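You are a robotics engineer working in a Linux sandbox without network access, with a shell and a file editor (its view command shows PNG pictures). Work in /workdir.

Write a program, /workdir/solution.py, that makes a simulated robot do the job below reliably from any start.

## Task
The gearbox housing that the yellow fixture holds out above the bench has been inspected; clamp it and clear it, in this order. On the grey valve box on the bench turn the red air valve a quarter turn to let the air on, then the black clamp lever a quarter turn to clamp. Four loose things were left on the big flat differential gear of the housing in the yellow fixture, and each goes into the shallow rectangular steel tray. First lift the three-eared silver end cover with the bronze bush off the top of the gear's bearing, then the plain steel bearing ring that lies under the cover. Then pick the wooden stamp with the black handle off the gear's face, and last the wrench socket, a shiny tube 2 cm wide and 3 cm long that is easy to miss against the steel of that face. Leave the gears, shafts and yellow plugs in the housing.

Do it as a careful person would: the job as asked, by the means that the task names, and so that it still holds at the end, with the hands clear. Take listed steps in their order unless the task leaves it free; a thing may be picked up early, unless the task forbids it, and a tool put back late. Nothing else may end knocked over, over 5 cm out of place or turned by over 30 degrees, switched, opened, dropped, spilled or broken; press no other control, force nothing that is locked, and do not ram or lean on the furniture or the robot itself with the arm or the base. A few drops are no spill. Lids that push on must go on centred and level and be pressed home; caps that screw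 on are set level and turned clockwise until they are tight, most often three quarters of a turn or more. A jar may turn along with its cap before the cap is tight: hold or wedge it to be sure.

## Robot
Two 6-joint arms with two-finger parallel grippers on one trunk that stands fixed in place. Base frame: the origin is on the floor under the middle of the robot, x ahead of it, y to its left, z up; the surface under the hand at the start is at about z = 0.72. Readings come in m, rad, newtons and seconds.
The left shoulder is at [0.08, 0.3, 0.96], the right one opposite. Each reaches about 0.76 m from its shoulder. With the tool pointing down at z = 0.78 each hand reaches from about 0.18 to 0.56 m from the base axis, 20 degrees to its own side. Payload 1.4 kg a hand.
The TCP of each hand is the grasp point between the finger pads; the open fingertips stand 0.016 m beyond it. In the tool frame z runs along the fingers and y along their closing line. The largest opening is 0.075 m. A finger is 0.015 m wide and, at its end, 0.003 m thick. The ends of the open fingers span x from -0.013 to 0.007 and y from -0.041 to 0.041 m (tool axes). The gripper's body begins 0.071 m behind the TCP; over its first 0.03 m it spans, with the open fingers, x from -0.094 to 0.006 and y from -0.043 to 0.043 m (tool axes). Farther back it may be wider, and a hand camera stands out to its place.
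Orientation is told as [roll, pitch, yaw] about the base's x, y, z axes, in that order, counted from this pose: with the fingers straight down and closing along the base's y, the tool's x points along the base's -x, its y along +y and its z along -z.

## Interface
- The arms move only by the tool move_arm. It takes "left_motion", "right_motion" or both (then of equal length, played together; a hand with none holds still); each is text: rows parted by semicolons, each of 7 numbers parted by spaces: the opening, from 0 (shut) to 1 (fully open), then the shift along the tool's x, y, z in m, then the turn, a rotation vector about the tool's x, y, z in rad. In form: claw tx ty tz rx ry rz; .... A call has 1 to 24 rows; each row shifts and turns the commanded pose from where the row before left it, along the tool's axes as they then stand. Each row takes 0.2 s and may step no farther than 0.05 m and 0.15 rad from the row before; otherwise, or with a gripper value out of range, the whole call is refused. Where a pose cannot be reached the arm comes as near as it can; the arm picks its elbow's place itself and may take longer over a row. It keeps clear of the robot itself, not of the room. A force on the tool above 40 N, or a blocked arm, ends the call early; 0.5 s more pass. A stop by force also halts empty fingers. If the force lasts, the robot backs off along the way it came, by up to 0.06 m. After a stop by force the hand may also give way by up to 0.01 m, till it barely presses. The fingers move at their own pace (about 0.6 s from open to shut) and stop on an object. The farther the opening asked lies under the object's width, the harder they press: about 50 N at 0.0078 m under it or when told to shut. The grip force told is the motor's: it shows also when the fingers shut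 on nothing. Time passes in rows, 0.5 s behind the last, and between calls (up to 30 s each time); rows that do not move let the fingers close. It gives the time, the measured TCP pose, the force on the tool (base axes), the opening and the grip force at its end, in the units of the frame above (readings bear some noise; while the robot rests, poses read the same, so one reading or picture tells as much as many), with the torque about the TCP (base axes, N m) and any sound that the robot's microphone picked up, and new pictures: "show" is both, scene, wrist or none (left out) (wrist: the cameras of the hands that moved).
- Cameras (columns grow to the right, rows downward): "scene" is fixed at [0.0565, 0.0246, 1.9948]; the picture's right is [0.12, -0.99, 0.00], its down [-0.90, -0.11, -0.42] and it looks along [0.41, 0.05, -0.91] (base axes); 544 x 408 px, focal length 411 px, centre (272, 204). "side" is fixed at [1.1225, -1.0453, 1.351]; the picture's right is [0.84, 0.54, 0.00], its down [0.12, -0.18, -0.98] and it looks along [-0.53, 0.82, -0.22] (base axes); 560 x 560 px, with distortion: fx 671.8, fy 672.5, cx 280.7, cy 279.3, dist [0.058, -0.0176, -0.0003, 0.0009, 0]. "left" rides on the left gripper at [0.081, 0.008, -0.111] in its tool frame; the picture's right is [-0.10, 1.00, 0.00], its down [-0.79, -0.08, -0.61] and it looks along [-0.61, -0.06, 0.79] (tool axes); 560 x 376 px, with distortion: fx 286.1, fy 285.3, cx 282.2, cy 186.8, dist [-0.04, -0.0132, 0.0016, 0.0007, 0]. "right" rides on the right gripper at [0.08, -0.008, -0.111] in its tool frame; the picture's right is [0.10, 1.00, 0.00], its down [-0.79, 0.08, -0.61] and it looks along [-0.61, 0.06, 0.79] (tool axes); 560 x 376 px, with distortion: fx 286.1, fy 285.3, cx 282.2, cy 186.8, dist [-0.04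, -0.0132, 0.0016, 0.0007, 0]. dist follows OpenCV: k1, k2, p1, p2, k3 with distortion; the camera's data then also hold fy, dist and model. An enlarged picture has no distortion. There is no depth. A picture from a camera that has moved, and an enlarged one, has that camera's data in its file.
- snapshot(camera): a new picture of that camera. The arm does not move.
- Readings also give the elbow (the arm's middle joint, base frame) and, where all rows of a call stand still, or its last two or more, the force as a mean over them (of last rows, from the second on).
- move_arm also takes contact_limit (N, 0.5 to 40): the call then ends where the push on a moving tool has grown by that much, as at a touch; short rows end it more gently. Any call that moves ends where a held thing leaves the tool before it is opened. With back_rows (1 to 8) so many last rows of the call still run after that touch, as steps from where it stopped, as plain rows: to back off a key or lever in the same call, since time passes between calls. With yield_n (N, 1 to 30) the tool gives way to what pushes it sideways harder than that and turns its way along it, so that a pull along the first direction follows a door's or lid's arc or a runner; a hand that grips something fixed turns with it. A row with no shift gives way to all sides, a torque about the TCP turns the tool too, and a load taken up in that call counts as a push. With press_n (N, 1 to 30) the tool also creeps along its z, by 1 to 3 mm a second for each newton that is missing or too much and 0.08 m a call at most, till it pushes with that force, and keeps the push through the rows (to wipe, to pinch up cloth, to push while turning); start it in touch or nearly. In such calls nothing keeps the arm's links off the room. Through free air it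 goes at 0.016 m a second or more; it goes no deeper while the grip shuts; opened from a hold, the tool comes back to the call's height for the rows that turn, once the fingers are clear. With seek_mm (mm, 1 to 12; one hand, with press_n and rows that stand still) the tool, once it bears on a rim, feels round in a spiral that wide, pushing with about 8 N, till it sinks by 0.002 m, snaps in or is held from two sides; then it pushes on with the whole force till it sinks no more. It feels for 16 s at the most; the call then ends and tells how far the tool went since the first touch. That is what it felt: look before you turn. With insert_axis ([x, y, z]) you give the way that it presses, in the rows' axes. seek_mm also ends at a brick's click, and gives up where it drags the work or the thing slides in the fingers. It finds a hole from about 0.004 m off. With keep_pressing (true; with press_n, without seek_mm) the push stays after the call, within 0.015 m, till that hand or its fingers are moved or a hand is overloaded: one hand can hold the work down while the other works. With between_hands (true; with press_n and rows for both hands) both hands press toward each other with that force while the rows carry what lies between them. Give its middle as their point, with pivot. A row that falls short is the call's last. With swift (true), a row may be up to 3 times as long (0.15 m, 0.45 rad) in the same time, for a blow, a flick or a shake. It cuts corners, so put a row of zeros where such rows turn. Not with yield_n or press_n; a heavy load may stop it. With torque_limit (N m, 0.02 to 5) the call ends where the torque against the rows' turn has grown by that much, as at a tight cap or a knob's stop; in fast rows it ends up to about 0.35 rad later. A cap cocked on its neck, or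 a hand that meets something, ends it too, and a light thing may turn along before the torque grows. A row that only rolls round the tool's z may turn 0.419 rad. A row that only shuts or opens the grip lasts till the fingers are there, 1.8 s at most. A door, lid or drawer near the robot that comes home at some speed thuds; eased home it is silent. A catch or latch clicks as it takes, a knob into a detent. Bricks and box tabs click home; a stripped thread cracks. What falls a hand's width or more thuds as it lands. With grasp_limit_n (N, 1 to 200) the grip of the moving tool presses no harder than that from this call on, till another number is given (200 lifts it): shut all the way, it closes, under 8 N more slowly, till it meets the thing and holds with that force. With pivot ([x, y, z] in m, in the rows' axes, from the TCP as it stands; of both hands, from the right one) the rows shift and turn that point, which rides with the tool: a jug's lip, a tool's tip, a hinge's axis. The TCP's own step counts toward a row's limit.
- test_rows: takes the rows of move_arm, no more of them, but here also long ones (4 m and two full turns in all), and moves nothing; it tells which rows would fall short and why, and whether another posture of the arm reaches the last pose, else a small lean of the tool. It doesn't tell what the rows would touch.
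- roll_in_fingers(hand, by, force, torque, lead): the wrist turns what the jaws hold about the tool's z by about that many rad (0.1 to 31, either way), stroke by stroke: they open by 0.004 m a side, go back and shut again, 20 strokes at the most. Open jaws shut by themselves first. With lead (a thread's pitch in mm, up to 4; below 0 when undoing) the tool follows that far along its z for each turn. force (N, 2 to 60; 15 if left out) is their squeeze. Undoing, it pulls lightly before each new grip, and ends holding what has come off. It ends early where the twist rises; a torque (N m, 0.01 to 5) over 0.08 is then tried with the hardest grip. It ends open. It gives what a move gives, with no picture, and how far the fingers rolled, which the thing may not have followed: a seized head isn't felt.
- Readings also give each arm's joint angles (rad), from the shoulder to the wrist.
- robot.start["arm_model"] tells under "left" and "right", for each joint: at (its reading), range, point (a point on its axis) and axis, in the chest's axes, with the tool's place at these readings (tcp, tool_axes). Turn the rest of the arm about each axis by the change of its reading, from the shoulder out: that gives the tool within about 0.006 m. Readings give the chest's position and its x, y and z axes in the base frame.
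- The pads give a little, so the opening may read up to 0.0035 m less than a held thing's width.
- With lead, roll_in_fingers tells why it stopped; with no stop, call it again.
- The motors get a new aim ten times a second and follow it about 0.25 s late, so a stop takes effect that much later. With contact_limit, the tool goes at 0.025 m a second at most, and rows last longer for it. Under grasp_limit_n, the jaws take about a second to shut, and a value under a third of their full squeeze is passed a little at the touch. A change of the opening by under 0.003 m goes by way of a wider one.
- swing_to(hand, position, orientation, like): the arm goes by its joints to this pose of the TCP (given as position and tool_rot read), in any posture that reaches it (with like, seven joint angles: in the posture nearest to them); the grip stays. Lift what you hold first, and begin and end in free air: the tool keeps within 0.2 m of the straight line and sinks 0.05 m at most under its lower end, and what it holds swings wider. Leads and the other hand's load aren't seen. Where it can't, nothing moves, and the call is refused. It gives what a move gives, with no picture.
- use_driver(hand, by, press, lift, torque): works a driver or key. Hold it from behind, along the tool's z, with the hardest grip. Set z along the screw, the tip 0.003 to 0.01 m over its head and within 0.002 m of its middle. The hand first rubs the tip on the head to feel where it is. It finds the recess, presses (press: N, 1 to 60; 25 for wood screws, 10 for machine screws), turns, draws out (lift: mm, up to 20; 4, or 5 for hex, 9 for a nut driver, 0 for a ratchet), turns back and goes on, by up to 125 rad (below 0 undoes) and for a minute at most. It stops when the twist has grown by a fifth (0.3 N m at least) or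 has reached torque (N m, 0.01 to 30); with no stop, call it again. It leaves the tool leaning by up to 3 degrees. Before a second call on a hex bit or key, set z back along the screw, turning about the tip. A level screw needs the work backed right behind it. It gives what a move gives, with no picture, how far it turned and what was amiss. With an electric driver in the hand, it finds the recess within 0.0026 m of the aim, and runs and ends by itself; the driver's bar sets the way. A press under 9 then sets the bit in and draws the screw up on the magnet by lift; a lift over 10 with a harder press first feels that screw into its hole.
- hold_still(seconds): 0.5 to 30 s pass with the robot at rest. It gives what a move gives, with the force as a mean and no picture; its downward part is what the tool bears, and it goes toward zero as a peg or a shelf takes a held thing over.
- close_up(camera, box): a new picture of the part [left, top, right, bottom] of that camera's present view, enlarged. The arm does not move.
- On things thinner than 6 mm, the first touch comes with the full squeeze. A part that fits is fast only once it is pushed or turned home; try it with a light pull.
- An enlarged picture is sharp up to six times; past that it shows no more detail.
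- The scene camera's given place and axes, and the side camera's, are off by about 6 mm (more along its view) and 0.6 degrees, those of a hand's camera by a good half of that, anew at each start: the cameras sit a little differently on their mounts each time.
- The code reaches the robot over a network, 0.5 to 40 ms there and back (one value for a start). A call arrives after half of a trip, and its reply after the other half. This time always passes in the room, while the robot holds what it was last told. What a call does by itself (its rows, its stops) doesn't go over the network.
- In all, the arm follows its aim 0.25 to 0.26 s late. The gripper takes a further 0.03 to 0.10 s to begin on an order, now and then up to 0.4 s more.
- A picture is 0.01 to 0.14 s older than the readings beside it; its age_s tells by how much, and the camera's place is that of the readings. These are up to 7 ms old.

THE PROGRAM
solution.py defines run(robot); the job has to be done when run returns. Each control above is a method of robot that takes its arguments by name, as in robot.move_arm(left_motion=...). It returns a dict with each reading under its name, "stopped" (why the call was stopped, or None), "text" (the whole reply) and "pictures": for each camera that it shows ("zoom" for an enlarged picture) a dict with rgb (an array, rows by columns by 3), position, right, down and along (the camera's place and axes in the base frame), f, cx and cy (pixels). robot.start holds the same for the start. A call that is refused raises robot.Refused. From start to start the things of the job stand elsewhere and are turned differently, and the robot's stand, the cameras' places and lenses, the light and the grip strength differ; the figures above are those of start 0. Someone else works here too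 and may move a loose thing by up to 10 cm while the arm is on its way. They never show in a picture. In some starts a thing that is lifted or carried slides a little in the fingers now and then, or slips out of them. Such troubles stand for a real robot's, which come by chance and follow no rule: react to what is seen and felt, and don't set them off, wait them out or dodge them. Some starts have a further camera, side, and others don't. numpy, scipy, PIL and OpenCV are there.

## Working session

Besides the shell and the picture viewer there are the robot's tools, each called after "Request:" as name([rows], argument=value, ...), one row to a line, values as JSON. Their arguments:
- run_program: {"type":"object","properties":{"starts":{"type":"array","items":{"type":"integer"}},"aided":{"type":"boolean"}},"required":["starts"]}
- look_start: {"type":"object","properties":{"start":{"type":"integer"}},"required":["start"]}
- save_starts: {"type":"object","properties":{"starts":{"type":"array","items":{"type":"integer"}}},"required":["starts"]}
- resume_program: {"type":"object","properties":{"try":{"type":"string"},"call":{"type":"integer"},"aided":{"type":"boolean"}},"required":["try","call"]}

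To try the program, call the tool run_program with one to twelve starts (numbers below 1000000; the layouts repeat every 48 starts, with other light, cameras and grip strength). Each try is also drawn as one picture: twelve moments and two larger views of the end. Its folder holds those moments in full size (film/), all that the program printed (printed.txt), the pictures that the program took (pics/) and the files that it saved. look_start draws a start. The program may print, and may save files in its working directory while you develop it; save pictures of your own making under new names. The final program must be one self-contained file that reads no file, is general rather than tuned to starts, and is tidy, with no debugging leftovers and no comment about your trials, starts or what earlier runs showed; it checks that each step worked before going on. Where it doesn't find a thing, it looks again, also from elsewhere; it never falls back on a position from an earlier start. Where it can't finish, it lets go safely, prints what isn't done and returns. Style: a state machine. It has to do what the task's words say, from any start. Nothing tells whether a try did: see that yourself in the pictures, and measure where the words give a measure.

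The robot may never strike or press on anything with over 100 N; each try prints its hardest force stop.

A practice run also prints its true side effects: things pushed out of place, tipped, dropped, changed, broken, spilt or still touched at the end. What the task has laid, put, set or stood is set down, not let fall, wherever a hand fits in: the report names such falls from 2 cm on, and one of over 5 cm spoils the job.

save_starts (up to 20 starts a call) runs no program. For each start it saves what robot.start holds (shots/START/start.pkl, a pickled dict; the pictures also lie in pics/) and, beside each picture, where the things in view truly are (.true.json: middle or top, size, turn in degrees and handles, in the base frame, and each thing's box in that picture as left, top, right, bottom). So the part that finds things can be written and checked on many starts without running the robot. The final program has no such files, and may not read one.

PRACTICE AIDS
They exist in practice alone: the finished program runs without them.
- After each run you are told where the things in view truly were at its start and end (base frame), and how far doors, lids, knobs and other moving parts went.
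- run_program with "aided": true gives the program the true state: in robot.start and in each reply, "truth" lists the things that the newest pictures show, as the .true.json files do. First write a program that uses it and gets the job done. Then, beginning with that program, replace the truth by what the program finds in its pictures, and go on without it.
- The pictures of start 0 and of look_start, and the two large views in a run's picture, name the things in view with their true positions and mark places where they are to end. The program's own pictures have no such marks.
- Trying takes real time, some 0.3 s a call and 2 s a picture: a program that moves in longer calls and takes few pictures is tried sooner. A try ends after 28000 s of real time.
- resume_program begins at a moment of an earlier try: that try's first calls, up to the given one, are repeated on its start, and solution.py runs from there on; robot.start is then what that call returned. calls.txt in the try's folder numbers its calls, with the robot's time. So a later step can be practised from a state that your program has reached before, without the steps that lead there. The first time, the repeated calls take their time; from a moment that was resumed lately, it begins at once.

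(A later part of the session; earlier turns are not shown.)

```bash
cd /workdir; cat src/10_geometry* src/20_shapes* src/30_vision*
```

```text
"""Turns the air valve and the clamp lever, then clears four loose parts off the gear into the steel tray.

Things are found by fitting outlines of their shapes to the pictures. The joints are too soft to trust their readings,
so each hand measures its own error by looking at the things that it is about to work on."""
import collections
import contextlib
import copy
import math
import re
from dataclasses import dataclass, field
from itertools import islice, product
from typing import NamedTuple

import cv2
import numpy as np
from scipy.spatial.transform import Rotation

UP = np.array([0.0, 0.0, 1.0])
TOOL_DOWN = np.diag([-1.0, 1.0, -1.0])
WRIST = np.array([-0.045, 0.0, -0.24])  # in the tool's axes


# ---------------------------------------------------------------- geometry

def rot(vector):
    return cv2.Rodrigues(np.asarray(vector, float))[0]


def rotvec(matrix):
    return Rotation.from_matrix(matrix).as_rotvec()


def level(angle):
    """The level unit vector at a heading in degrees."""
    return np.array([math.cos(math.radians(angle)), math.sin(math.radians(angle)), 0.0])


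def bearing(vector):
    return math.degrees(math.atan2(vector[1], vector[0]))


def wrap(angle):
    return (angle + 180.0) % 360.0 - 180.0


def spin(angle):
    return rot(UP * math.radians(angle))


def attitude(heading, dip, roll=0.0):
    """Tool axes with the fingers along a heading, dipping below the horizon, and the jaws rolled from level."""
    return Rotation.from_euler('ZXY', [heading, roll, dip - 90.0], degrees=True).as_matrix() @ TOOL_DOWN


def angles_of(axes):
    """The heading, dip and roll of tool axes."""
    heading, roll, pitch = Rotation.from_matrix(axes @ TOOL_DOWN).as_euler('ZXY', degrees=True)
    return heading, pitch + 90.0, roll


def squared(axes):
    """The rotation nearest to rounded axes."""
    u, _, vt = np.linalg.svd(axes)
    return u @ vt


class Pose(NamedTuple):
    at: np.ndarray
    axes: np.ndarray

    def point(self, local):
        return self.at + self.axes @ local

    def outward(self, local):
        return Pose(self.point(local.at), self.axes @ local.axes)

    def inward(self, other):
        return Pose((other.at - self.at) @ self.axes, self.axes.T @ other.axes)

    def moved(self, back=0.0, up=0.0):
        """Drawn back level, away from where the fingers point, and raised."""
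        return Pose(self.at - level(angles_of(self.axes)[0]) * back + UP * up, self.axes)

    def backed(self, distance):
        """Drawn back along the fingers."""
        return Pose(self.at - self.axes[:, 2] * distance, self.axes)

    def tipped(self, angle):
        """With the fingers turned up about the wrist."""
        turn = rot([0.0, -math.radians(angle), 0.0])
        return self.outward(Pose(WRIST - turn @ WRIST, turn))

    def swung(self, centre, angle):
        return Pose(centre + spin(angle) @ (self.at - centre), spin(angle) @ self.axes)


def sample_line(line, spacing):
    """Evenly spaced points of a polyline, each with a second point a little farther on."""
    run = np.r_[0, np.cumsum(np.linalg.norm(np.diff(line, axis=0), axis=1))]
    count = max(1, round(run[-1] / spacing))
    steps = (np.arange(count)[:, None] + 0.5) * run[-1] / count + [0.0, 3e-4]
    return np.stack([np.interp(steps, run, line[:, k]) for k in range(3)], -1)


class Solid:
    """An upright prism or cone, in millimetres: a rectangle grown by a radius that may taper from foot to top.

    `seen` names the edges that show in pictures: foot, top, sides."""

    def __init__(self, z, radius=0.0, half=(0, 0), at=(0, 0), seen='fts', tint=None, filled=True, turn=0,
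                 arc=(0, 360), bore=0.0):
        self.z, self.radius, self.bore, self.half, self.at = (np.broadcast_to(pair, 2) / 1000.0
                                                              for pair in (z, radius, bore, half, at))
        self.seen, self.tint, self.filled, self.axes = seen, tint, filled, spin(turn)[:2, :2]
        self.middle = np.r_[self.at, self.z.mean()]
        angles = np.radians(np.linspace(*arc, 73) + 0.01)
        rays = np.stack([np.cos(angles), np.sin(angles)], 1)
        self.loops = [np.c_[(np.sign(rays) * self.half + size * rays) @ self.axes.T + self.at, np.full(73, height)]
                      for sizes in (self.radius, self.bore)[:1 + self.bore.any()]
                      for size, height in zip(sizes, self.z)]

    def edges(self, eye, spacing):
        foot, top = self.loops[:2]
        shown = [line for line, key in zip(self.loops, 'ftft') if key in self.seen]
        if 's' in self.seen:
            sight, middle = foot + top - 2 * eye, self.middle - eye
            spread = sight @ np.cross(middle, UP) / (sight @ middle)
            shown += [np.array([foot[i], top[i]]) for i in (spread.argmin(), spread.argmax())]
        return np.concatenate([sample_line(line, spacing) for line in shown])

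    def distance(self, points):
        flat = np.abs((points[..., :2] - self.at) @ self.axes) - self.half
        x, y, z = flat[..., 0], flat[..., 1], points[..., 2]
        out = np.hypot(np.maximum(x, 0), np.maximum(y, 0)) + np.minimum(np.maximum(x, y), 0)
        across = out - np.interp(z, self.z, self.radius)
        if self.bore.any():
            across = np.maximum(across, np.interp(z, self.z, self.bore) - out)
        along = np.maximum(self.z[0] - z, z - self.z[1])
        return np.where(along > 0, np.hypot(np.maximum(across, 0), along), np.maximum(across, along))


class Wire:
    """An edge through given points, in millimetres."""
    seen, tint, filled, middle = True, None, False, np.zeros(3)

    def __init__(self, points):
        self.points = np.array(points) / 1000.0

    def edges(self, eye, spacing):
        return sample_line(self.points, spacing)


class Thing:
    """A shape in some place: `at` is the origin of its solids, `turn` a heading in degrees or the shape's axes."""

    def __init__(self, shape, at, turn=0.0):
        self.shape, self.at = shape, np.array(at, float)
        self.axes = turn if np.ndim(turn) else spin(turn)
        self.yaw, self.upright = bearing(self.axes[:, 0]), self.axes[2, 2] > 0.99

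    def world(self, local):
        return self.at + np.asarray(local, float) @ self.axes.T

    def local(self, points):
        return (points - self.at) @ self.axes

    def hull(self):
        return self.world(np.concatenate([line for solid in self.shape for line in solid.loops]))

    def footprint(self):
        """The middle of the circle that it stands in, at the height of its lowest point, and that circle's radius."""
        hull = self.hull()
        middle, radius = cv2.minEnclosingCircle(np.float32(hull[:, :2] * 1000))
        return np.r_[np.divide(middle, 1000), hull[:, 2].min()], radius / 1000

    def plinth(self, height):
        """A disc over its footprint, so many millimetres high."""
        at, size = self.footprint()
        return Thing([Solid((-20, height), 1000 * size)], at)

    def shifted(self, shift):
        return Thing(self.shape, self.at + shift, self.axes)

    def swung(self, centre, angle):
        return Thing(self.shape, *Pose(self.at, self.axes).swung(centre, angle))

    def distance(self, points):
        local = self.local(points)
        return np.min([s.distance(local) for s in self.shape if s.filled] + [np.ones(local.shape[:-1])], axis=0)

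    def hides(self, points, eye):
        sight = (eye - points) / np.linalg.norm(eye - points, axis=1, keepdims=True)
        rays = self.local(points[:, None] + sight[:, None] * np.geomspace(0.002, 0.13, 20)[:, None])
        hidden = np.zeros(len(points), bool)
        for solid in self.shape:
            if solid.filled:
                near = np.abs(rays[..., 2] - solid.middle[2]) < np.ptp(solid.z) / 2
                hidden[np.nonzero(near)[0][solid.distance(rays[near]) < -0.0003]] = True
        return hidden

    def sketch(self, view, pixels):
        """Pairs of neighbouring points on the edges, with the tint and a spot inside the solid that each is on.

        Tints count only while the thing stands upright."""
        spacing = pixels * np.linalg.norm(self.at - view.eye) / view.f
        parts = [(solid, solid.edges(self.local(view.eye), spacing)) for solid in self.shape if solid.seen]
        return (self.world(np.concatenate([pairs for _, pairs in parts])),
                np.array([solid.tint if self.upright else None for solid, pairs in parts for _ in pairs]),
                self.world(np.concatenate([0.6 * pairs[:, 0] + 0.4 * solid.middle for solid, pairs in parts])))


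# ---------------------------------------------------------------- shapes, in millimetres

def mark(z, radius=0.0, half=(0, 0), at=(0, 0), **more):
    """An outline that shows in pictures and takes no room."""
    return Solid(z, radius, half, at, seen='t', filled=False, **more)


BENCH_Z = 0.72
FACE_Z = 1.161
HIGH_UP = 1.1  # what is higher than this is on the housing
BOX_HEIGHT = 0.055
SEAT = 0.040

GEAR = [Solid((-30, 0), 92, seen='t'), mark(0, 82), Solid((-1, 9), (65, 62), seen='t'), mark(9, 55),
        Solid((17, 20), 35.5, seen='fs'), Solid((20, 36), (35.5, 31), seen='ts'), Solid((9, 40), 27, seen='s')]
BOLTS = [(78, 106), (4, 115), (-46, 105), (-93, 68), (-113, -32), (-92, -74), (-41, -122), (3, -158)]
HOUSING = ([Solid((-200, -2), 111, seen=''), Solid((-20, -2), 15, (12, 0), (-117, 9), seen='', turn=-4),
            mark(-2, 104, arc=(90, 215)), mark(-2, 7, at=(-130, 9)), mark(-2, 15, at=(-129, 9), arc=(85, 265)),
            Solid((-200, -2), 1, (110, 45), (10, -120), seen='', turn=-42),
            Solid((-30, 30), 31, at=(55, -114), seen=''), Solid((30, 100), 10, at=(55, -114), seen=''),
            Solid((-30, 26), 31, at=(131, 12), seen='')]
           + [mark(-2, 4.5, at=bolt) for bolt in BOLTS]
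           + [mark(-2, 9.5, at=bolt, arc=bearing(bolt) + np.array([-80, 80])) for bolt in BOLTS]
           + [Solid((-30, -2), 3, at=bolt, seen='') for bolt in BOLTS])
BULGES = ([solid for solid in HOUSING if solid.filled]
          + [Solid((-200, -2), radius, at=at, seen='')
             for radius, at in (*zip((11, 11, 10, 11, 16, 13, 16, 16), BOLTS), (113, (0, 0)), (42, (-73, 33)),
                                (15, (-130, 9)), (15, (-117, 8)))])
RING = [Solid((0, 16), 34.3, bore=(31, 25.7))]
EARS = {angle: 40 * level(angle)[:2] for angle in (0, 120, 240)}
COVER = ([Solid((0, 8.5), 35, bore=15), Solid((8.5, 19), 27, bore=15), Solid((19, 31), 14.7, bore=11.7, tint='tan')]
         + [Solid((0, 8.5), 9, at=at, seen='ft', arc=(angle - 110, angle + 110)) for angle, at in EARS.items()]
         + [mark(z, 4.8, at=at) for at in EARS.values() for z in (0, 8.5)])
STAMP = [Solid((0, 3.5), 0, (24, 12), seen='f'), Solid((3.5, 18), 1, (24, 12), tint='tan'),
         Solid((18, 41), (7, 6.2), seen='s'), Solid((41, 54), (6.2, 12.3), seen='s'),
         Solid((54, 60), (12.3, 13), seen='s'), Solid((60, 68), (13, 8.3), seen='ts')]
SOCKET = [Solid((0, 28), 9.5)]
TRAY = [Solid((0, 25), 12, (73, 93), filled=False, seen='t'), mark(2, 6, (73, 93))]
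VALVE_BOX = [Solid((-55, 0), 3, (66, 121), (25, -90)), mark(0, 0, (7.5, 40), (-31.5, -20)),
             mark(0, 0, (7.5, 45), (-31.5, -150)), Solid((-41, -11), 0, (0, 75), (-45.5, -90), filled=False)]


def lever(tint):
    return [Solid((0, 22), 10.5, seen='fs', tint=tint), Solid((14, 32), 2, (33.5, 3.5), (26, 0), tint=tint)]


FINGER_EDGES = [[(4.4, 41.2, 16.3), (4.4, 45, -8.7), (4.4, 61, -46.7)], [(4.4, 37.3, 13.3), (4.4, 42, -54.5)],
                [(1.4, 38.5, 17.3), (-1.6, 38, 16.5), (-7.6, 38, 14.3), (-19.6, 38.5, 2.3), (-32.8, 39, -12.7),
                 (-48, 40.4, -29)], [(4.4, 45, -61.2), (4.4, 60, -60.9)]]
OPEN_FINGERS = [Wire(np.array(edge) * [1, side, 1]) for edge in FINGER_EDGES for side in (1, -1)]
FINGER_SECTIONS = [(15, -8, 3.5), (8, -14, 4.5), (0, -21, 6), (-9, -29, 7.5), (-20, -39, 12), (-32, -50, 17),
                   (-46, -62, 23.5), (-60, -70, 23.5)]  # place along the finger, upper edge, thickness
FULL_OPENING = 0.075
EMPTY = 0.0015  # the most that the jaws read when they are shut on nothing
FINGERTIP = np.array([0.0065, 0.0, 0.016])  # its lower corner
PAD = np.array([-0.002, 0.0, 0.006])
BLACK_PIVOT = np.array([0.0, -0.125, 0.0])
TRAY_WALLS = [Solid((0, 25), 1, half, at, seen='') for side in (1, -1)
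              for half, at in (((2, 104), (82 * side, 0)), ((84, 2), (0, 102 * side)))]
BENCH = [Solid((-470, -441), 0, (215, 450), (-170, -275), seen='')]  # its front part, from the gear's face
BLUE_TRAY = ([Solid((-441, -423), 1, (3, 170), (-114, -59), seen='')]
             + [Solid((-441, -415), 27, at=(-67, y), seen='') for y in (61, -19, -99, -179)])
TRUNK = Thing([Solid((820, 905), 10, (125, 420), (50, 0), seen='')]
              + [Solid((905, 1010), 60, at=(70, 300 * side), seen='') for side in (1, -1)], np.zeros(3))


# ---------------------------------------------------------------- pictures and model fitting

class View:
    """A picture without distortion, and the pinhole camera that took it."""

    def __init__(self, picture):
        self.eye = np.array(picture['position'], float)
        self.axes = squared(np.stack([picture[k] for k in ('right', 'down', 'along')], 1))
        self.f = float(picture['f'])
        self.centre = np.array([picture['cx'], picture['cy']]) - 0.5
        self.rgb = np.ascontiguousarray(picture['rgb'])
        self.size = np.array(self.rgb.shape[1::-1])
        if picture.get('dist') is not None:
            ideal = np.array([[self.f, 0, self.centre[0]], [0, self.f, self.centre[1]], [0, 0, 1]])
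            real = ideal.copy()
            real[1, 1] = picture.get('fy', self.f)
            maps = cv2.initUndistortRectifyMap(real, np.array(picture['dist'], float), None, ideal,
                                               tuple(self.size), cv2.CV_32FC1)
            self.rgb = cv2.remap(self.rgb, *maps, cv2.INTER_CUBIC, borderMode=cv2.BORDER_REPLICATE)
        self.tone = np.log(self.rgb.astype(np.float32) + 15)
        self.tone -= np.median(self.tone - self.tone.mean(2, keepdims=True), axis=(0, 1)) + np.median(self.tone)
        self.maps = {}

    def placed(self, pose):
        view = copy.copy(self)
        view.eye, view.axes = pose
        return view

    def pixels(self, points):
        local = (points - self.eye) @ self.axes
        return self.centre + self.f * local[..., :2] / np.maximum(local[..., 2:], 1e-3)

    def on_plane(self, pixels, z):
        rays = np.concatenate([(pixels - self.centre) / self.f, np.ones_like(pixels[..., :1])], -1) @ self.axes.T
        return self.eye + rays * (z - self.eye[2]) / rays[..., 2:]

    def shows(self, points, border=2):
        pixels = self.pixels(points)
        return ((pixels > border) & (pixels < self.size - 1 - border)).all(-1)

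    def covered(self, balls):
        """The pixels that show balls, each given by its centre and radius."""
        mask = np.zeros(self.size[::-1], np.uint8)
        for centre, radius in balls:
            size = self.f * radius / max((centre - self.eye) @ self.axes[:, 2], radius)
            cv2.circle(mask, [int(value) for value in self.pixels(centre)], int(size), 1, -1)
        return mask > 0

    def detail(self):
        """The picture without its shading."""
        return cv2.GaussianBlur(self.tone, (0, 0), 0.8) - cv2.GaussianBlur(self.tone, (0, 0), 2.5)

    def edge_map(self, blur):
        """Edge strength, evened out over the picture, as a vector at twice the edge's angle."""
        if blur not in self.maps:
            tone = cv2.GaussianBlur(self.tone, (0, 0), 1.0)
            du, dv = cv2.Sobel(tone, -1, 1, 0) / 8, cv2.Sobel(tone, -1, 0, 1) / 8
            power = (du * du + dv * dv).mean(2)
            scale = cv2.GaussianBlur(power, (0, 0), 2.5) + 0.5 * power + 0.012 ** 2
            vectors = np.dstack([(dv * dv - du * du).mean(2) / scale, (-2 * du * dv).mean(2) / scale])
            self.maps[blur] = cv2.GaussianBlur(vectors, (0, 0), blur) if blur else vectors
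        return self.maps[blur]

    def tint_map(self, tint):
        """From 0 to 1: how much each pixel has that colour."""
        if tint not in self.maps:
            red, green, blue = cv2.split(cv2.GaussianBlur(self.tone, (0, 0), 0.7))
            self.maps[tint] = {
                'tan': np.exp(-((red - green - 0.19) / 0.12) ** 2 - ((green - blue - 0.42) / 0.24) ** 2),
                'red': np.clip((red - green - np.abs(green - blue) - 0.15) / 0.3, 0, 1),
                'black': np.clip((-np.maximum(red, blue) - 0.15) / 0.5, 0, 1)}[tint]
        return self.maps[tint]


class Sketch:
    """What a view would show of some things, to be scored for many trial moves of them at once."""

    def __init__(self, view, things, others=(), border=4, most=600):
        pairs, tints, spots = map(np.concatenate, zip(*(thing.sketch(view, 2.5) for thing in things)))
        free = view.shows(pairs[:, 0], border)
        for thing in (*things, *others):
            free[free] = ~thing.hides(pairs[free, 0], view.eye)
        _, apart = np.unique(view.pixels(pairs[free, 0]) // 3 @ [1, 10000], return_index=True)
        kept = np.nonzero(free)[0][np.sort(apart)][::len(apart) // most + 1]
        self.view, self.pairs = view, pairs[kept]
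        self.spots = {tint: spots[kept][tints[kept] == tint] for tint in sorted(set(tints[kept]) - {None})}

    def scores(self, turns, shifts, blur=0):
        """Edge and tint scores when the things' points p go to turn @ p + shift."""
        view = self.view
        matrices = np.float32(view.axes.T @ turns)
        offsets = np.float32((shifts - view.eye) @ view.axes)[..., None]

        def project(points):
            local = matrices @ np.float32(points.T) + offsets
            scale = np.float32(view.f) / np.maximum(local[:, 2], 1e-3)
            return local[:, 0] * scale + np.float32(view.centre[0]), local[:, 1] * scale + np.float32(view.centre[1])

        if not len(self.pairs):
            return np.zeros((2, len(turns)))
        (u, v), (du, dv) = project(self.pairs[:, 0]), project(self.pairs[:, 1])
        du, dv = du - u, dv - v
        seen = cv2.remap(view.edge_map(blur), u, v, cv2.INTER_LINEAR)
        edges = (seen[..., 0] * (du * du - dv * dv) + seen[..., 1] * 2 * du * dv) / (du * du + dv * dv + 1e-9)
        tints = [cv2.remap(view.tint_map(tint), *project(spots), cv2.INTER_LINEAR).mean(1)
                 for tint, spots in self.spots.items()]
        return np.array([edges.mean(1), np.mean(tints, axis=0) if tints else np.zeros(len(turns))])

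    def information(self, pivot):
        """How firmly the edges pin down a shift and a turn about the pivot: an inverse covariance."""
        points = self.pairs[:, 0]
        pixels = self.view.pixels(points)
        across = (self.view.pixels(self.pairs[:, 1]) - pixels)[:, ::-1] * [1, -1]
        across /= np.linalg.norm(across, axis=1, keepdims=True) + 1e-9
        moves = [*np.eye(3), *(np.cross(axis, points - pivot) for axis in np.eye(3))]
        slopes = np.array([((self.view.pixels(points + 1e-5 * move) - pixels) * across).sum(1) for move in moves]) * 1e5
        return 5 * slopes @ slopes.T / len(points)


class Fit:
    """The rigid move of sketched things that their view bears out best, found by differential evolution.

    The move is a shift (m) and a turn (rad) about the pivot; the columns of `spread` span the likely moves."""

    def __init__(self, sketch, pivot, spread, samples=2000, pull=0.02, allowed=None):
        self.sketch, self.pivot, self.spread = sketch, np.array(pivot, float), np.array(spread, float)
        self.pull, self.allowed, self.free = pull, allowed, self.spread.any(axis=0)
        random = np.random.default_rng(0)
        pool = random.uniform(-1, 1, (samples, 6))
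        if allowed:
            pool = pool[allowed(self.pivot + pool @ self.spread[:3].T)]
        merits = np.concatenate([self.merits(part, 2.5) for part in np.array_split(pool, samples // 500 + 1)])
        size = 120 if samples > 1000 else 50
        pool = pool[np.argsort(-merits)[:size]]
        for blur, rounds, leaders in ((2.5, 12, size // 2), (1.2, 12, size // 4), (0, 22, size // 10)):
            merits = self.merits(pool, blur)
            for _ in range(rounds):
                leader = pool[random.choice(np.argsort(-merits)[:leaders], size)]
                stride = random.uniform(0.2, 0.9, (size, 1))
                near = np.argsort(np.linalg.norm((leader[:, None] - pool) * self.free, axis=2), axis=1)
                a, b = pool[near[np.arange(size), random.integers(0, size // 4, (2, size))]]
                trials = leader + stride * (a - b) + random.normal(0, 0.004 * (blur + 0.3), (size, 6))
                trials = np.clip(trials, -1.5, 1.5)
                gains = self.merits(trials, blur)
                better = gains > merits
                pool[better], merits[better] = trials[better], gains[better]
        best = pool[merits.argmax()][None]
        self.move = self.spread @ best[0]
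        (self.turn,), (self.shift,) = self.moves(best)
        self.edges, self.tint = sketch.scores(*self.moves(best))[:, 0]

    def moves(self, trials):
        turns = Rotation.from_rotvec(trials @ self.spread[3:].T).as_matrix()
        return turns, self.pivot - turns @ self.pivot + trials @ self.spread[:3].T

    def merits(self, trials, blur):
        edges, tints = self.sketch.scores(*self.moves(trials), blur)
        merits = edges + (0.05 + 0.1 * blur) * tints - self.pull * trials ** 2 @ self.free
        if self.allowed:
            merits -= ~self.allowed(self.pivot + trials @ self.spread[:3].T)
        return merits

    def carried(self, thing):
        return Thing(thing.shape, self.turn @ thing.at + self.shift, self.turn @ thing.axes)

    def undone(self, pose):
        """A camera's or hand's pose, moved the other way, so that the things may stay where they are."""
        return Pose(self.shift, self.turn).inward(pose)


def seek(view, things, reach, swing=0.0, others=(), samples=2000, allowed=None, rise=0.0, tilt=0.0):
    """The things, moved together to fit a view, and the fit.

    They slide by up to reach and rise (m), and turn by up to swing and tilt (degrees)."""
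    spread = np.r_[np.broadcast_to(reach, 2), rise, np.radians([tilt, tilt, swing])]
    for border, most in ((-999, 150), (4, 600)):
        fit = Fit(Sketch(view, things, others, border, most), things[0].at, np.diag(spread), samples, 0.005, allowed)
        things = [fit.carried(thing) for thing in things]
        spread, samples = np.minimum(spread, np.repeat([0.004, 0.08], 3)), 500
    return things, fit


def recognise(view, part, spot, reach, others):
    """How a part lies near a spot on a surface, beside other things, and how well that fits the view.

    It is tried on its rests, and then as leaning on something."""
    steps = np.arange(-reach, reach + 0.001, 0.003)
    shifts = np.array([(x, y, 0) for x, y in product(steps, steps) if math.hypot(x, y) < reach + 0.005])
    shifts = shifts[np.min([other.distance(spot + shifts + UP * 0.015) for other in others], axis=0) > 0.005]
    if not len(shifts):
        return None, 0.0
    turns, found = np.broadcast_to(np.eye(3), (len(shifts), 3, 3)), []
    for (tilt, twist), play in [(rest, 2) for rest in part.rests] + [(lean, 18) for lean in part.leans]:
        if play > 2 and max(score for _, score in found) > 0.6:
            break
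        guesses = []
        for heading in range(0, 360, 15):
            thing = Thing(part.shape, spot, spin(heading) @ rot([0, math.radians(tilt), 0]) @ spin(twist))
            thing = thing.shifted(spot - thing.footprint()[0])
            merits = Sketch(view, [thing], most=150).scores(turns, shifts, 3.0)[0]
            guesses.append((merits.max(), thing.shifted(shifts[merits.argmax()])))
        for _, thing in sorted(guesses, key=lambda guess: -guess[0])[:2]:
            (thing,), fit = seek(view, [thing], 0.005, 10, samples=1000, tilt=play)
            found.append((thing, fit.edges - 0.005 * play))
    return max(found, key=lambda pair: pair[1])


def patches(mask):
    """The middles of the patches in a mask, the largest first."""
    _, _, stats, middles = cv2.connectedComponentsWithStats(np.uint8(mask))
    areas = stats[1:, cv2.CC_STAT_AREA]
    return [middles[1 + k] for k in np.argsort(-areas) if areas[k] >= 8]


def odd_spot(view, gear, others):
    """Where a small upright thing breaks the circles of the gear's turned face, and how clearly."""
    radii = np.arange(0.057, 0.0895, 0.001)
    face = (gear.at + np.array([level(angle) for angle in np.arange(0, 360, 0.75)])[:, None] * radii[:, None]
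            + UP * np.interp(radii, [0.062, 0.065], [0.0095, 0.0005])[:, None])
    tone = cv2.remap(cv2.GaussianBlur(view.tone, (0, 0), 0.8), np.float32(view.pixels(face)), None, cv2.INTER_LINEAR)
    steps = np.abs(2 * tone - np.roll(tone, 2, 0) - np.roll(tone, -2, 0)).mean(2)
    steps = np.clip(steps / np.maximum(np.median(steps, axis=0), np.median(steps) + 1e-4) - 2, 0, 4)
    face = face.reshape(-1, 3)
    hidden = np.any([thing.hides(face, view.eye) for thing in (gear, *others)], axis=0)
    steps[cv2.dilate(np.uint8(hidden).reshape(steps.shape), np.ones((9, 7))) > 0] = 0
    slopes, grid = (view.eye - face) / (view.eye - face)[:, 2:], np.arange(-0.1005, 0.101, 0.001)
    votes = [np.histogram2d(*(face - gear.at + slopes * (z - face[:, 2:])).T[:2], grid, weights=steps.ravel())[0]
             for z in gear.at[2] + np.linspace(0.004, 0.024, 5)]
    votes = cv2.GaussianBlur(np.mean(votes, axis=0), (0, 0), 5)
    return gear.at + np.r_[grid[list(np.unravel_index(votes.argmax(), votes.shape))] + 0.0005, 0], votes.max()
```

```bash
cd /workdir; cat src/40_arm* src/50_cell*
```

```text
# ---------------------------------------------------------------- the arms

MOST_ROWS = 24  # of one call


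class Trouble(Exception):
    """A step did not work out."""


class Chain:
    """The joints of one arm, to tell beforehand which poses it reaches."""

    def __init__(self, start, side):
        model = start['arm_model'][side]
        chest, origin = np.array(start['chest axes'], float).T, np.array(start['chest position'], float)
        self.free = [k for k, (low, high) in enumerate(model['range']) if high > low]
        self.at = np.array(model['at'])[self.free]
        self.low, self.high = np.array(model['range'])[self.free].T + [[0.04], [-0.04]]
        self.high[3] = min(self.high[3], 1.25)  # bent farther, the gripper can meet the wrist
        self.points = np.array(model['point'])[self.free] @ chest.T + origin
        self.axes = np.array(model['axis'])[self.free] @ chest.T
        self.tool = Pose(chest @ model['tcp'] + origin, squared(chest @ np.array(model['tool_axes']).T))
        self.shoulder = self.points[1]

    def forward(self, angles):
        """The tool's pose and its Jacobian."""
        turn, shift, points, axes = np.eye(3), np.zeros(3), [], []
        for point, axis, change in zip(self.points, self.axes, angles - self.at):
            points.append(turn @ point + shift)
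            axes.append(turn @ axis)
            joint = rot(axis * change)
            turn, shift = turn @ joint, turn @ (point - joint @ point) + shift
        tool = Pose(turn @ self.tool.at + shift, turn @ self.tool.axes)
        return tool, np.vstack([np.cross(axes, tool.at - np.array(points)).T, np.transpose(axes)])

    def solve(self, pose, bend, slack=0.0):
        """The nearest joint readings with the elbow's at `bend` or more, and whether they give the pose."""
        angles, low, scale = self.at, np.r_[self.low[:2], bend, self.low[3:]], np.repeat([1, 0.2], 3)
        for _ in range(25):
            tool, jacobian = self.forward(angles + slack)
            miss = np.r_[pose.at - tool.at, cv2.Rodrigues(pose.axes @ tool.axes.T)[0].ravel()] * scale
            if np.linalg.norm(miss) < 5e-4:
                return angles, True
            jacobian *= scale[:, None]
            step = jacobian.T @ np.linalg.solve(jacobian @ jacobian.T + 1e-5 * np.eye(6), miss)
            angles = np.clip(angles + step / max(1, np.abs(step).max() / 0.4), low, self.high)
        return angles, False


class Belief:
    """A Kalman filter for how a hand truly stands at one site.

    It holds how far each joint is off its reading, and how far the site is off where the scene camera puts it."""
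    SPREAD = np.r_[np.radians([0.8, 0.8, 1.0, 4.0, 1.5, 1.2]), 0.007, 0.007, 0.005]
    DRIFT = np.r_[np.radians([0.07, 0.07, 0.1, 0.3, 0.25, 0.25]), 0.0005, 0.0005, 0.0005]

    def __init__(self):
        self.error, self.doubt, self.angles = np.zeros(9), np.diag(self.SPREAD ** 2), None

    def drift(self, angles):
        if self.angles is not None:
            self.doubt += np.diag(self.DRIFT ** 2) * (1 + 6 * np.linalg.norm(angles - self.angles))
        self.angles = angles

    def learn(self, jacobian, move, information):
        expected = jacobian @ self.doubt @ jacobian.T
        gain = self.doubt @ jacobian.T @ np.linalg.inv(expected)
        self.error += gain @ move
        self.doubt -= gain @ (expected - np.linalg.inv(np.linalg.inv(expected) + information)) @ gain.T


class Hand:
    """One arm. Its poses are true ones: the readings plus an error that the hand's camera measures."""

    def __init__(self, robot, side):
        self.robot, self.side, self.reply = robot, side, robot.start
        self.outward = 1 if side == 'left' else -1
        self.chain = Chain(robot.start, side)
        self.command = self.reading()
        self.claw, self.laden = 1.0, False
        self.site, self.beliefs = None, collections.defaultdict(Belief)
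        self.camera = View(robot.start['pictures'][side])
        self.mount = self.find_mount(self.camera)

    def find_mount(self, view):
        """Where the camera sits on the hand, from its picture of the open fingers."""
        view = view.placed(self.reading().inward(Pose(view.eye, view.axes)))
        fit = Fit(Sketch(view, [Thing(OPEN_FINGERS, np.zeros(3))]), view.eye, 0.013 * np.eye(6), 3000)
        return fit.undone(Pose(view.eye, view.axes)) if fit.edges > 0.35 else Pose(view.eye, view.axes)

    def reading(self):
        turn = Rotation.from_euler('xyz', self.reply[self.side + '_tool_rot']).as_matrix()
        return Pose(np.array(self.reply[self.side + '_position'], float), turn @ TOOL_DOWN)

    def angles(self):
        return np.array(self.reply[self.side + '_joint angles'])[self.chain.free]

    def error_at(self, angles):
        """The tool's true pose at some joint readings, in the axes of the pose that is read there."""
        error = self.beliefs[self.site].error
        true = self.chain.forward(angles + error[:6])[0]
        return self.chain.forward(angles)[0].inward(Pose(true.at + error[6:], true.axes))

    def pose(self):
        return self.reading().outward(self.error_at(self.angles()))

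    def solve(self, pose):
        error = self.beliefs[self.site].error
        return self.chain.solve(Pose(pose.at - error[6:], pose.axes), 0.52, error[:6])

    def as_read(self, pose):
        return pose.outward(self.error_at(self.solve(pose)[0]).inward(Pose(np.zeros(3), np.eye(3))))

    def width(self):
        return self.reply[self.side + '_grip_width']

    def lag(self):
        return np.linalg.norm(self.command.at - self.reading().at)

    def reaches(self, *poses):
        return all(self.solve(pose)[1] for pose in poses)

    def within_reach(self, command):
        """A commanded pose, with the fingers as much flatter as keeps the elbow from straightening."""
        poses = [Pose(command.at, command.axes @ rot([0, -tilt, 0])) for tilt in np.arange(0, 0.35, 0.01)]
        return next((pose for pose in poses if self.chain.solve(pose, 0.48)[1]), command)

    def heading_to(self, point):
        return bearing(point - self.chain.shoulder)

    def steepest(self, at, heading, dips):
        """The pose at a point with the first of the dips that the arm can take."""
        poses = [Pose(at, attitude(heading, dip)) for dip in dips]
        return next((pose for pose in poses if self.reaches(pose)), poses[-1])

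    def send(self, rows, **options):
        """Play rows. Gives how many of them ran, since a row that is out of reach ends the call."""
        text = '; '.join(' '.join('%.5f' % value for value in (self.claw, *row)) for row in rows)
        self.reply = self.robot.move_arm(**{self.side + '_motion': text}, **options)
        stopped, short = self.reply['stopped'], re.search(r'out of reach.*?row (\d+)', self.reply['text'])
        for row in rows:
            self.command = self.command.outward(Pose(row[:3], rot(row[3:])))
        sagging = self.laden and self.lag() < 0.06
        if stopped or short:
            self.command = self.reading()
        if stopped and not (sagging and 'blocked' in stopped):
            raise Trouble('the %s arm %s' % (self.side, stopped))
        return int(short[1]) if short else len(rows)

    def steps(self, goals, pace):
        """Poses on straight lines from the commanded one through the goals, gently at both ends of each call."""
        knots = [self.command, *goals]
        turns = [rotvec(a.axes.T @ b.axes) for a, b in zip(knots, goals)]
        run = np.cumsum([0] + [max(np.linalg.norm(b.at - a.at), np.linalg.norm(turn) / 3, 1e-6)
                               for a, b, turn in zip(knots, goals, turns)])
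        count = math.ceil(run[-1] / pace * MOST_ROWS / (MOST_ROWS - 1)) + 1
        strides = np.where(np.arange(1, count + 1) % MOST_ROWS < 2, 1, 2)
        strides[-1] = 1
        places = np.interp(np.cumsum(strides) / strides.sum() * run[-1], run, np.arange(len(knots)))
        return [Pose(knots[k].at + (place - k) * (knots[k + 1].at - knots[k].at),
                     knots[k].axes @ rot((place - k) * turns[k]))
                for place, k in zip(places, np.minimum(places.astype(int), len(turns) - 1))]

    def follow(self, goals, pace, lead=0.03, **options):
        """Go through the goals, leading the command by what the soft joints now trail it, up to lead (m)."""
        reading = self.reading()
        lag = np.r_[self.command.at - reading.at, rotvec(self.command.axes @ reading.axes.T)]
        lag *= min(1.0, lead / (np.linalg.norm(lag[:3]) + 1e-9))
        poses = self.steps([self.within_reach(Pose(goal.at + lag[:3], rot(lag[3:]) @ goal.axes))
                            for goal in map(self.as_read, goals)], pace)
        for _ in range(8):
            rows = [before.inward(pose) for before, pose in zip([self.command, *poses], poses[:MOST_ROWS])]
            poses = poses[self.send([np.r_[row.at, rotvec(row.axes)] for row in rows], **options):]
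            if not poses:
                return
            poses = self.steps(poses[1:] or poses, pace)
        raise Trouble('the way is beyond the reach of the %s arm' % self.side)

    def travel(self, *goals, **options):
        self.follow(goals, 0.02 if self.laden else 0.035, **options)

    def creep(self, *goals, **options):
        self.follow(goals, 0.008, **options)

    def aim(self, point):
        """Bring the TCP in line with a point by the wrist alone, whose joints stick the least."""
        for _ in range(4):
            angles = self.chain.solve(self.command, 0.3)[0]
            tool, jacobian = self.chain.forward(angles)
            turn = np.linalg.lstsq(jacobian[:3, 3:5], point - self.pose().at, rcond=None)[0]
            size = np.linalg.norm(jacobian[:3, 3:5] @ turn)
            if size < 0.002:
                return
            angles = angles + np.r_[0, 0, 0, turn * min(1.0, 0.008 / size), 0]
            row = tool.inward(self.chain.forward(angles)[0])
            self.send([np.r_[row.at, rotvec(row.axes)], np.zeros(6)])

    def stroke(self, way):
        """Come down to a way and push along it until its end, a firm stop, or a lever that snaps free; then rise."""
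        places = np.array([pose.at for pose in way])
        self.travel(way[0].moved(up=0.065))
        self.creep(way[0].moved(up=0.04))
        self.creep(way[0])
        for _ in range(30):
            gaps = np.linalg.norm((places - self.pose().at)[:, :2], axis=1)
            left = len(way) - 1 - gaps.argmin()
            if left == 0 or gaps.min() > 0.010 or self.lag() > (0.028 if left < 12 else 0.088):
                break
            self.creep(way[min(gaps.argmin() + 6, len(way) - 1)], lead=0.09)
        self.creep(self.pose(), lead=0.0)
        self.travel(self.pose().moved(up=0.06), lead=0.0)

    def open_to(self, width):
        self.claw = min(width / FULL_OPENING, 1.0)
        self.send(np.zeros((3, 6)), grasp_limit_n=200)

    def share_in_view(self, pose, points):
        return self.camera.placed(pose.outward(self.mount)).shows(points, 20).mean()

    def look(self):
        self.reply = self.robot.hold_still(seconds=0.5)
        picture = self.robot.snapshot(camera=self.side)['pictures'][self.side]
        return View(picture).placed(self.pose().outward(self.mount))

    def register(self, things, others=()):
        """Look at known things, which others may hide, and learn the hand's error from them. Gives the view."""
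        view, belief = self.look(), self.beliefs[self.site]
        first = belief.angles is None
        belief.drift(self.angles())
        jacobian = np.c_[self.chain.forward(self.angles())[1], np.eye(6, 3)]
        spread = 2.5 * np.linalg.cholesky(jacobian @ belief.doubt @ jacobian.T)
        start = pose = self.pose()
        rough = (1, 30000, -50, 200) if first else (1, 4000, -5, 200)
        for share, samples, border, most in (rough, (0.3, 1000, 4, 600)):
            sketch = Sketch(view.placed(pose.outward(self.mount)), things, others, border, most)
            fit = Fit(sketch, pose.at, share * spread, samples, 0.02 * share)
            pose = fit.undone(pose)
        if fit.edges < (0.24 if first else 0.2):
            del self.beliefs[self.site]
            raise Trouble('the %s hand does not recognise what is before it' % self.side)
        belief.learn(jacobian, np.r_[pose.at - start.at, rotvec(pose.axes @ start.axes.T)], sketch.information(pose.at))
        return view.placed(self.pose().outward(self.mount))

    def bulk(self):
        """Balls (centre, radius) that hold the whole arm."""
        tool = self.pose()
        joints = [self.chain.shoulder, self.reply[self.side + '_elbow'], tool.point(WRIST), tool.backed(0.04).at]
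        balls = [(centre, 0.085) for a, b in zip(joints, joints[1:]) for centre in np.linspace(a, b, 8)]
        return [*balls, (tool.point(self.mount.at), 0.05)]

    def outline(self, opening):
        """Balls (centres in the tool's axes, radii) that stand for the fingers, the body and the camera."""
        balls = [(x, side * (opening * 500 + y), z, 1.5)
                 for z, upper, thick in FINGER_SECTIONS for side in (1, -1)
                 for x, y in ((5, 1.5), (5, thick - 1.5), (upper / 2, thick - 1.5), (upper + 1.5, 1.5))]
        balls += [(x, y, z, 6) for x in (0, -45, -88) for y in (-50, -25, 0, 25, 50) for z in (-72, -100)]
        balls += [(-40, 0, z, 40) for z in (-140, -180, -220)]
        balls += [(x, 8 * self.outward, -115, radius) for x, radius in ((20, 9), (38, 9), (56, 9), (81, 13))]
        balls = np.array(balls) / 1000.0
        return balls[:, :3], balls[:, 3]

    def clearance(self, at, axes, opening, obstacles):
        """The least gap between the hand and the obstacles, for one tool position or many."""
        centres, radii = self.outline(opening)
        points = np.asarray(at)[..., None, :] + centres @ axes.T
        return np.min([(thing.distance(points) - radii).min(-1) for thing in obstacles], axis=0)


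# ---------------------------------------------------------------- where things are

class Pinch(NamedTuple):
    """A place to hold a fallen part by, in millimetres about its axis, which recurs every so many degrees."""
    radius: float
    z: float
    width: float
    closing: tuple = (1, 0, 0)  # the line of the jaws: outward, round the axis, along it
    every: int = 15

    def opening(self):
        return min(self.width / 1000 + 0.024, FULL_OPENING)


@dataclass(eq=False)
class Part:
    """A loose thing to be cleared. Lengths are in metres."""
    name: str
    shape: list
    tips: float          # height of the fingertips above its foot, to take it off the gear
    opening: float       # of the jaws as they come in for that
    widths: tuple        # least and most between the jaws when they hold it so
    corner: tuple        # of the tray that it goes to
    rests: list          # the ways that it can lie after a fall, each a tilt and a twist in degrees
    leans: list          # and, roughly, lean on something
    pinches: list
    place: str = 'gear'  # or 'astray', 'tray', 'lost'
    thing: Thing = None  # as it was last seen
    stood: Thing = None  # as it last stood on the gear
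    missed: list = field(default_factory=list)     # headings from which the hand did not get it
    searches: list = field(default_factory=list)   # whether each found it
    ruled_out: list = field(default_factory=list)  # what was mistaken for it, or could not be got at


class Cell:
    """What the cameras have shown of the work place."""

    def __init__(self, robot, hands):
        self.robot, self.hands = robot, hands
        self.cover = Part('end cover', COVER, 0.019, 0.045, (0.025, 0.033), (1, 1),
                          [(0, 0), (180, 0), (138, 22), (138, 98)], [(22, 0), (22, 60), (158, 0), (158, 60)],
                          [Pinch(0, 25, 29), Pinch(0, 14, 54), Pinch(25, 4, 20), Pinch(24, 9.5, 19, (0, 0, 1)),
                           Pinch(41, 4, 18, (0, 1, 0), 120)])
        self.ring = Part('bearing ring', RING, -0.003, 0.075, (0.063, 0.071), (-1, -1),
                         [(0, 0), (180, 0)], [(22, 0), (158, 0)],
                         [Pinch(30, 8, 9), Pinch(0, 8, 68.6)])
        self.stamp = Part('stamp', STAMP, 0.041, 0.050, (0.010, 0.028), (1, -1),
                          [(0, 0), (103, 0), (91, 90)], [(25, 0), (25, 90), (65, 0), (65, 90), (115, 90)],
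                          [Pinch(0, 57, 26), Pinch(0, 31, 14)])
        self.socket = Part('socket', SOCKET, 0.011, 0.042, (0.016, 0.031), (-1, 1),
                           [(0, 0), (85, 0)], [],
                           [Pinch(0, 14, 19), Pinch(0, 14, 28, (0, 0, 1))])
        self.parts = [self.cover, self.ring, self.stamp, self.socket]
        self.gear = self.box = self.tray = self.levers = None
        self.scene = View(robot.start['pictures']['scene'])
        self.backdrop = np.full(self.scene.rgb.shape, np.nan)

    def next_part(self):
        return next((part for part in self.parts if part.place in ('gear', 'astray')), None)

    def things_on(self, place, *but):
        return [part.thing for part in self.parts if part.thing and part.place == place and part not in but]

    def accounted_for(self, part):
        return self.things_on('tray') + part.ruled_out

    def fixed(self, shape):
        return Thing(shape, self.gear.at, self.gear.yaw)

    def in_tray(self, thing):
        return (np.abs(self.tray.local(thing.hull())[:, :2]) < TRAY[0].half + TRAY[0].radius + 0.002).all()

    # ---- pictures

    def snapshot(self, camera):
        return View(self.robot.snapshot(camera=camera)['pictures'][camera])

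    def overview(self):
        self.scene = self.snapshot('scene')
        return self.scene

    def views(self):
        """The overview, and then what each other camera shows."""
        yield self.scene
        yield from (self.snapshot(camera) for camera in self.robot.start['pictures'] if camera != 'scene')

    def close_up(self, point, radius):
        scene = self.scene
        half = radius * scene.f / np.linalg.norm(point - scene.eye) * scene.size / scene.size[1]
        corner = np.clip(scene.pixels(point) - half, 0, scene.size - 2 * half)
        box = [int(value) for value in (*corner, *(corner + 2 * half))]
        return View(self.robot.close_up(camera='scene', box=box)['pictures']['zoom'])

    def bare_detail(self):
        """The detail of the overview, with no numbers where the arms are."""
        arms = self.scene.covered(ball for hand in self.hands for ball in hand.bulk())
        return np.where(arms[..., None], np.nan, self.scene.detail())

    def keep_backdrop(self):
        """Note how the work place looks, wherever the arms do not hide it."""
        now = self.bare_detail()
        self.backdrop = np.where(np.isnan(now), self.backdrop, now)

    def changes(self, part):
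        """Spots on the bench where something of a part's size has come into the overview, the plainest first."""
        scene, now = self.scene, self.bare_detail()
        fresh = np.abs(now - self.backdrop)
        change = np.minimum(fresh, np.abs(now)) - 0.5 * cv2.dilate(np.nan_to_num(abs(self.backdrop)), np.ones((3, 3)))
        change = np.clip(np.nan_to_num(change.max(2)) - 3 * np.nanmedian(fresh), 0, 0.06)
        known = [(at + UP * 0.01, size + 0.01) for at, size in map(Thing.footprint, self.accounted_for(part))]
        change[scene.covered(known + [(point, 0.009) for point in Sketch(scene, [self.tray]).pairs[:, 0]])] = 0
        size = Thing(part.shape, UP).footprint()[1] * scene.f / np.linalg.norm(self.tray.at - scene.eye)
        change = cv2.GaussianBlur(change, (0, 0), 0.75 * size + 1)
        rows, columns = np.nonzero((change > 0.005) & (change == cv2.dilate(change, np.ones((9, 9)))))
        for pixel in np.c_[columns, rows][np.argsort(-change[rows, columns])]:
            low, high = (scene.on_plane(pixel, z) - UP * 0.01 for z in (BENCH_Z + 0.01, FACE_Z))
            if self.fixed(BENCH).distance(low) < 0.01 < min(self.box.distance(low), self.fixed(BULGES).distance(high)):
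                yield low

    # ---- finding things: each tells whether it did

    def find_box(self, view):
        found = []
        for pixel in patches(view.tint_map('red') > 0.5)[:8]:
            box = Thing(VALVE_BOX, view.on_plane(pixel, BENCH_Z + BOX_HEIGHT + 0.025) - UP * 0.025)
            things = [box, Thing(lever('red'), box.at, -90), Thing(lever('black'), box.world(BLACK_PIVOT))]
            found.append(seek(view, things, 0.035, 100, samples=5000))
        if not found:
            return False
        things, _ = max(found, key=lambda pair: pair[1].edges)
        view = self.close_up(things[0].world([0.02, -0.09, 0]), 0.16)
        (self.box, *self.levers), fit = seek(view, things, 0.02, 8, samples=10000)
        return fit.edges > 0.38

    def find_gear(self, view):
        at = np.array([0.6, 0.0, FACE_Z])
        things = [Thing(GEAR, at), Thing(RING, at + UP * SEAT), Thing(COVER[:3], at + UP * (SEAT + 0.016))]
        things, _ = seek(view, things, (0.3, 0.6), samples=40000)
        view = self.close_up(things[0].at, 0.17)
        (gear, self.ring.thing, cover), fit = seek(view, things, 0.02, samples=4000)
        (self.cover.thing,), _ = seek(view, [Thing(COVER, cover.at)], 0.002, 60)
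        (housing,), _ = seek(view, [Thing(HOUSING, gear.at, self.box.yaw)], 0.002, 10, [gear], 1000)
        self.gear = Thing(GEAR + HOUSING, gear.at, housing.yaw)
        return fit.edges > 0.25

    def find_tray(self, view):
        """Anywhere on the bench at first, and later near where it was; what lies in it has gone along."""
        old = self.tray or Thing(TRAY, [0.42, 0, BENCH_Z])
        reach, samples = (0.12, 20000) if self.tray else ((0.3, 0.6), 100000)
        (tray,), _ = seek(view, [old], reach, 90, samples=samples)
        (tray,), fit = seek(self.close_up(tray.at, 0.16), [tray], 0.015, 5, [TRUNK], 4000)
        if fit.edges < 0.48:
            return False
        self.tray = Thing(TRAY, tray.at, old.yaw + wrap(2 * (tray.yaw - old.yaw)) / 2)
        for part in self.parts:
            if part.place == 'tray':
                part.thing = part.thing.swung(old.at, self.tray.yaw - old.yaw).shifted(tray.at - old.at)
        return True

    def find_on_gear(self, part, view):
        """Standing on the gear: where it was last, or else anywhere on the face."""
        others = self.things_on('gear', part, self.socket)
        if part is self.socket:
            at, clearness = odd_spot(view, self.gear, others)
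            if clearness > 1.2:
                part.thing = part.stood = Thing(SOCKET, at)
            return clearness > 1.2

        def on_face(points):
            return np.abs(np.linalg.norm(points - self.gear.at, axis=1) - 0.078) < 0.016

        guess = part.thing
        for _ in range(2):
            if guess:
                (thing,), fit = seek(view, [guess], 0.008, 15 * (part is not self.ring), [self.gear, *others])
                if fit.edges > 0.38:
                    part.thing = part.stood = thing
                    return True
            if part is self.stamp:
                (guess,), _ = seek(view, [Thing(STAMP, self.gear.at)], 0.094, 90, samples=200000, allowed=on_face)
        return False

    def recognise(self, view, part, spot, reach):
        taken = [thing.plinth(30) for thing in self.accounted_for(part)]
        return recognise(view, part, spot, reach, [self.box, self.fixed(GEAR + BLUE_TRAY), *taken])

    def find_fallen(self, part, spots):
        """Any way up, round the likeliest of some spots. Each has a reach, and a wide one holds more look-alikes."""
        found, most = None, 0.37
        for spot, reach in spots:
            thing, score = self.recognise(self.close_up(spot, reach + 0.06), part, spot, reach)
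            if score - 0.8 * reach > most:
                found, most = thing, score - 0.8 * reach
            if most > 0.55:
                break
        if found:
            part.thing, part.place = found, 'tray' if self.in_tray(found) else 'astray'
        return found is not None
```

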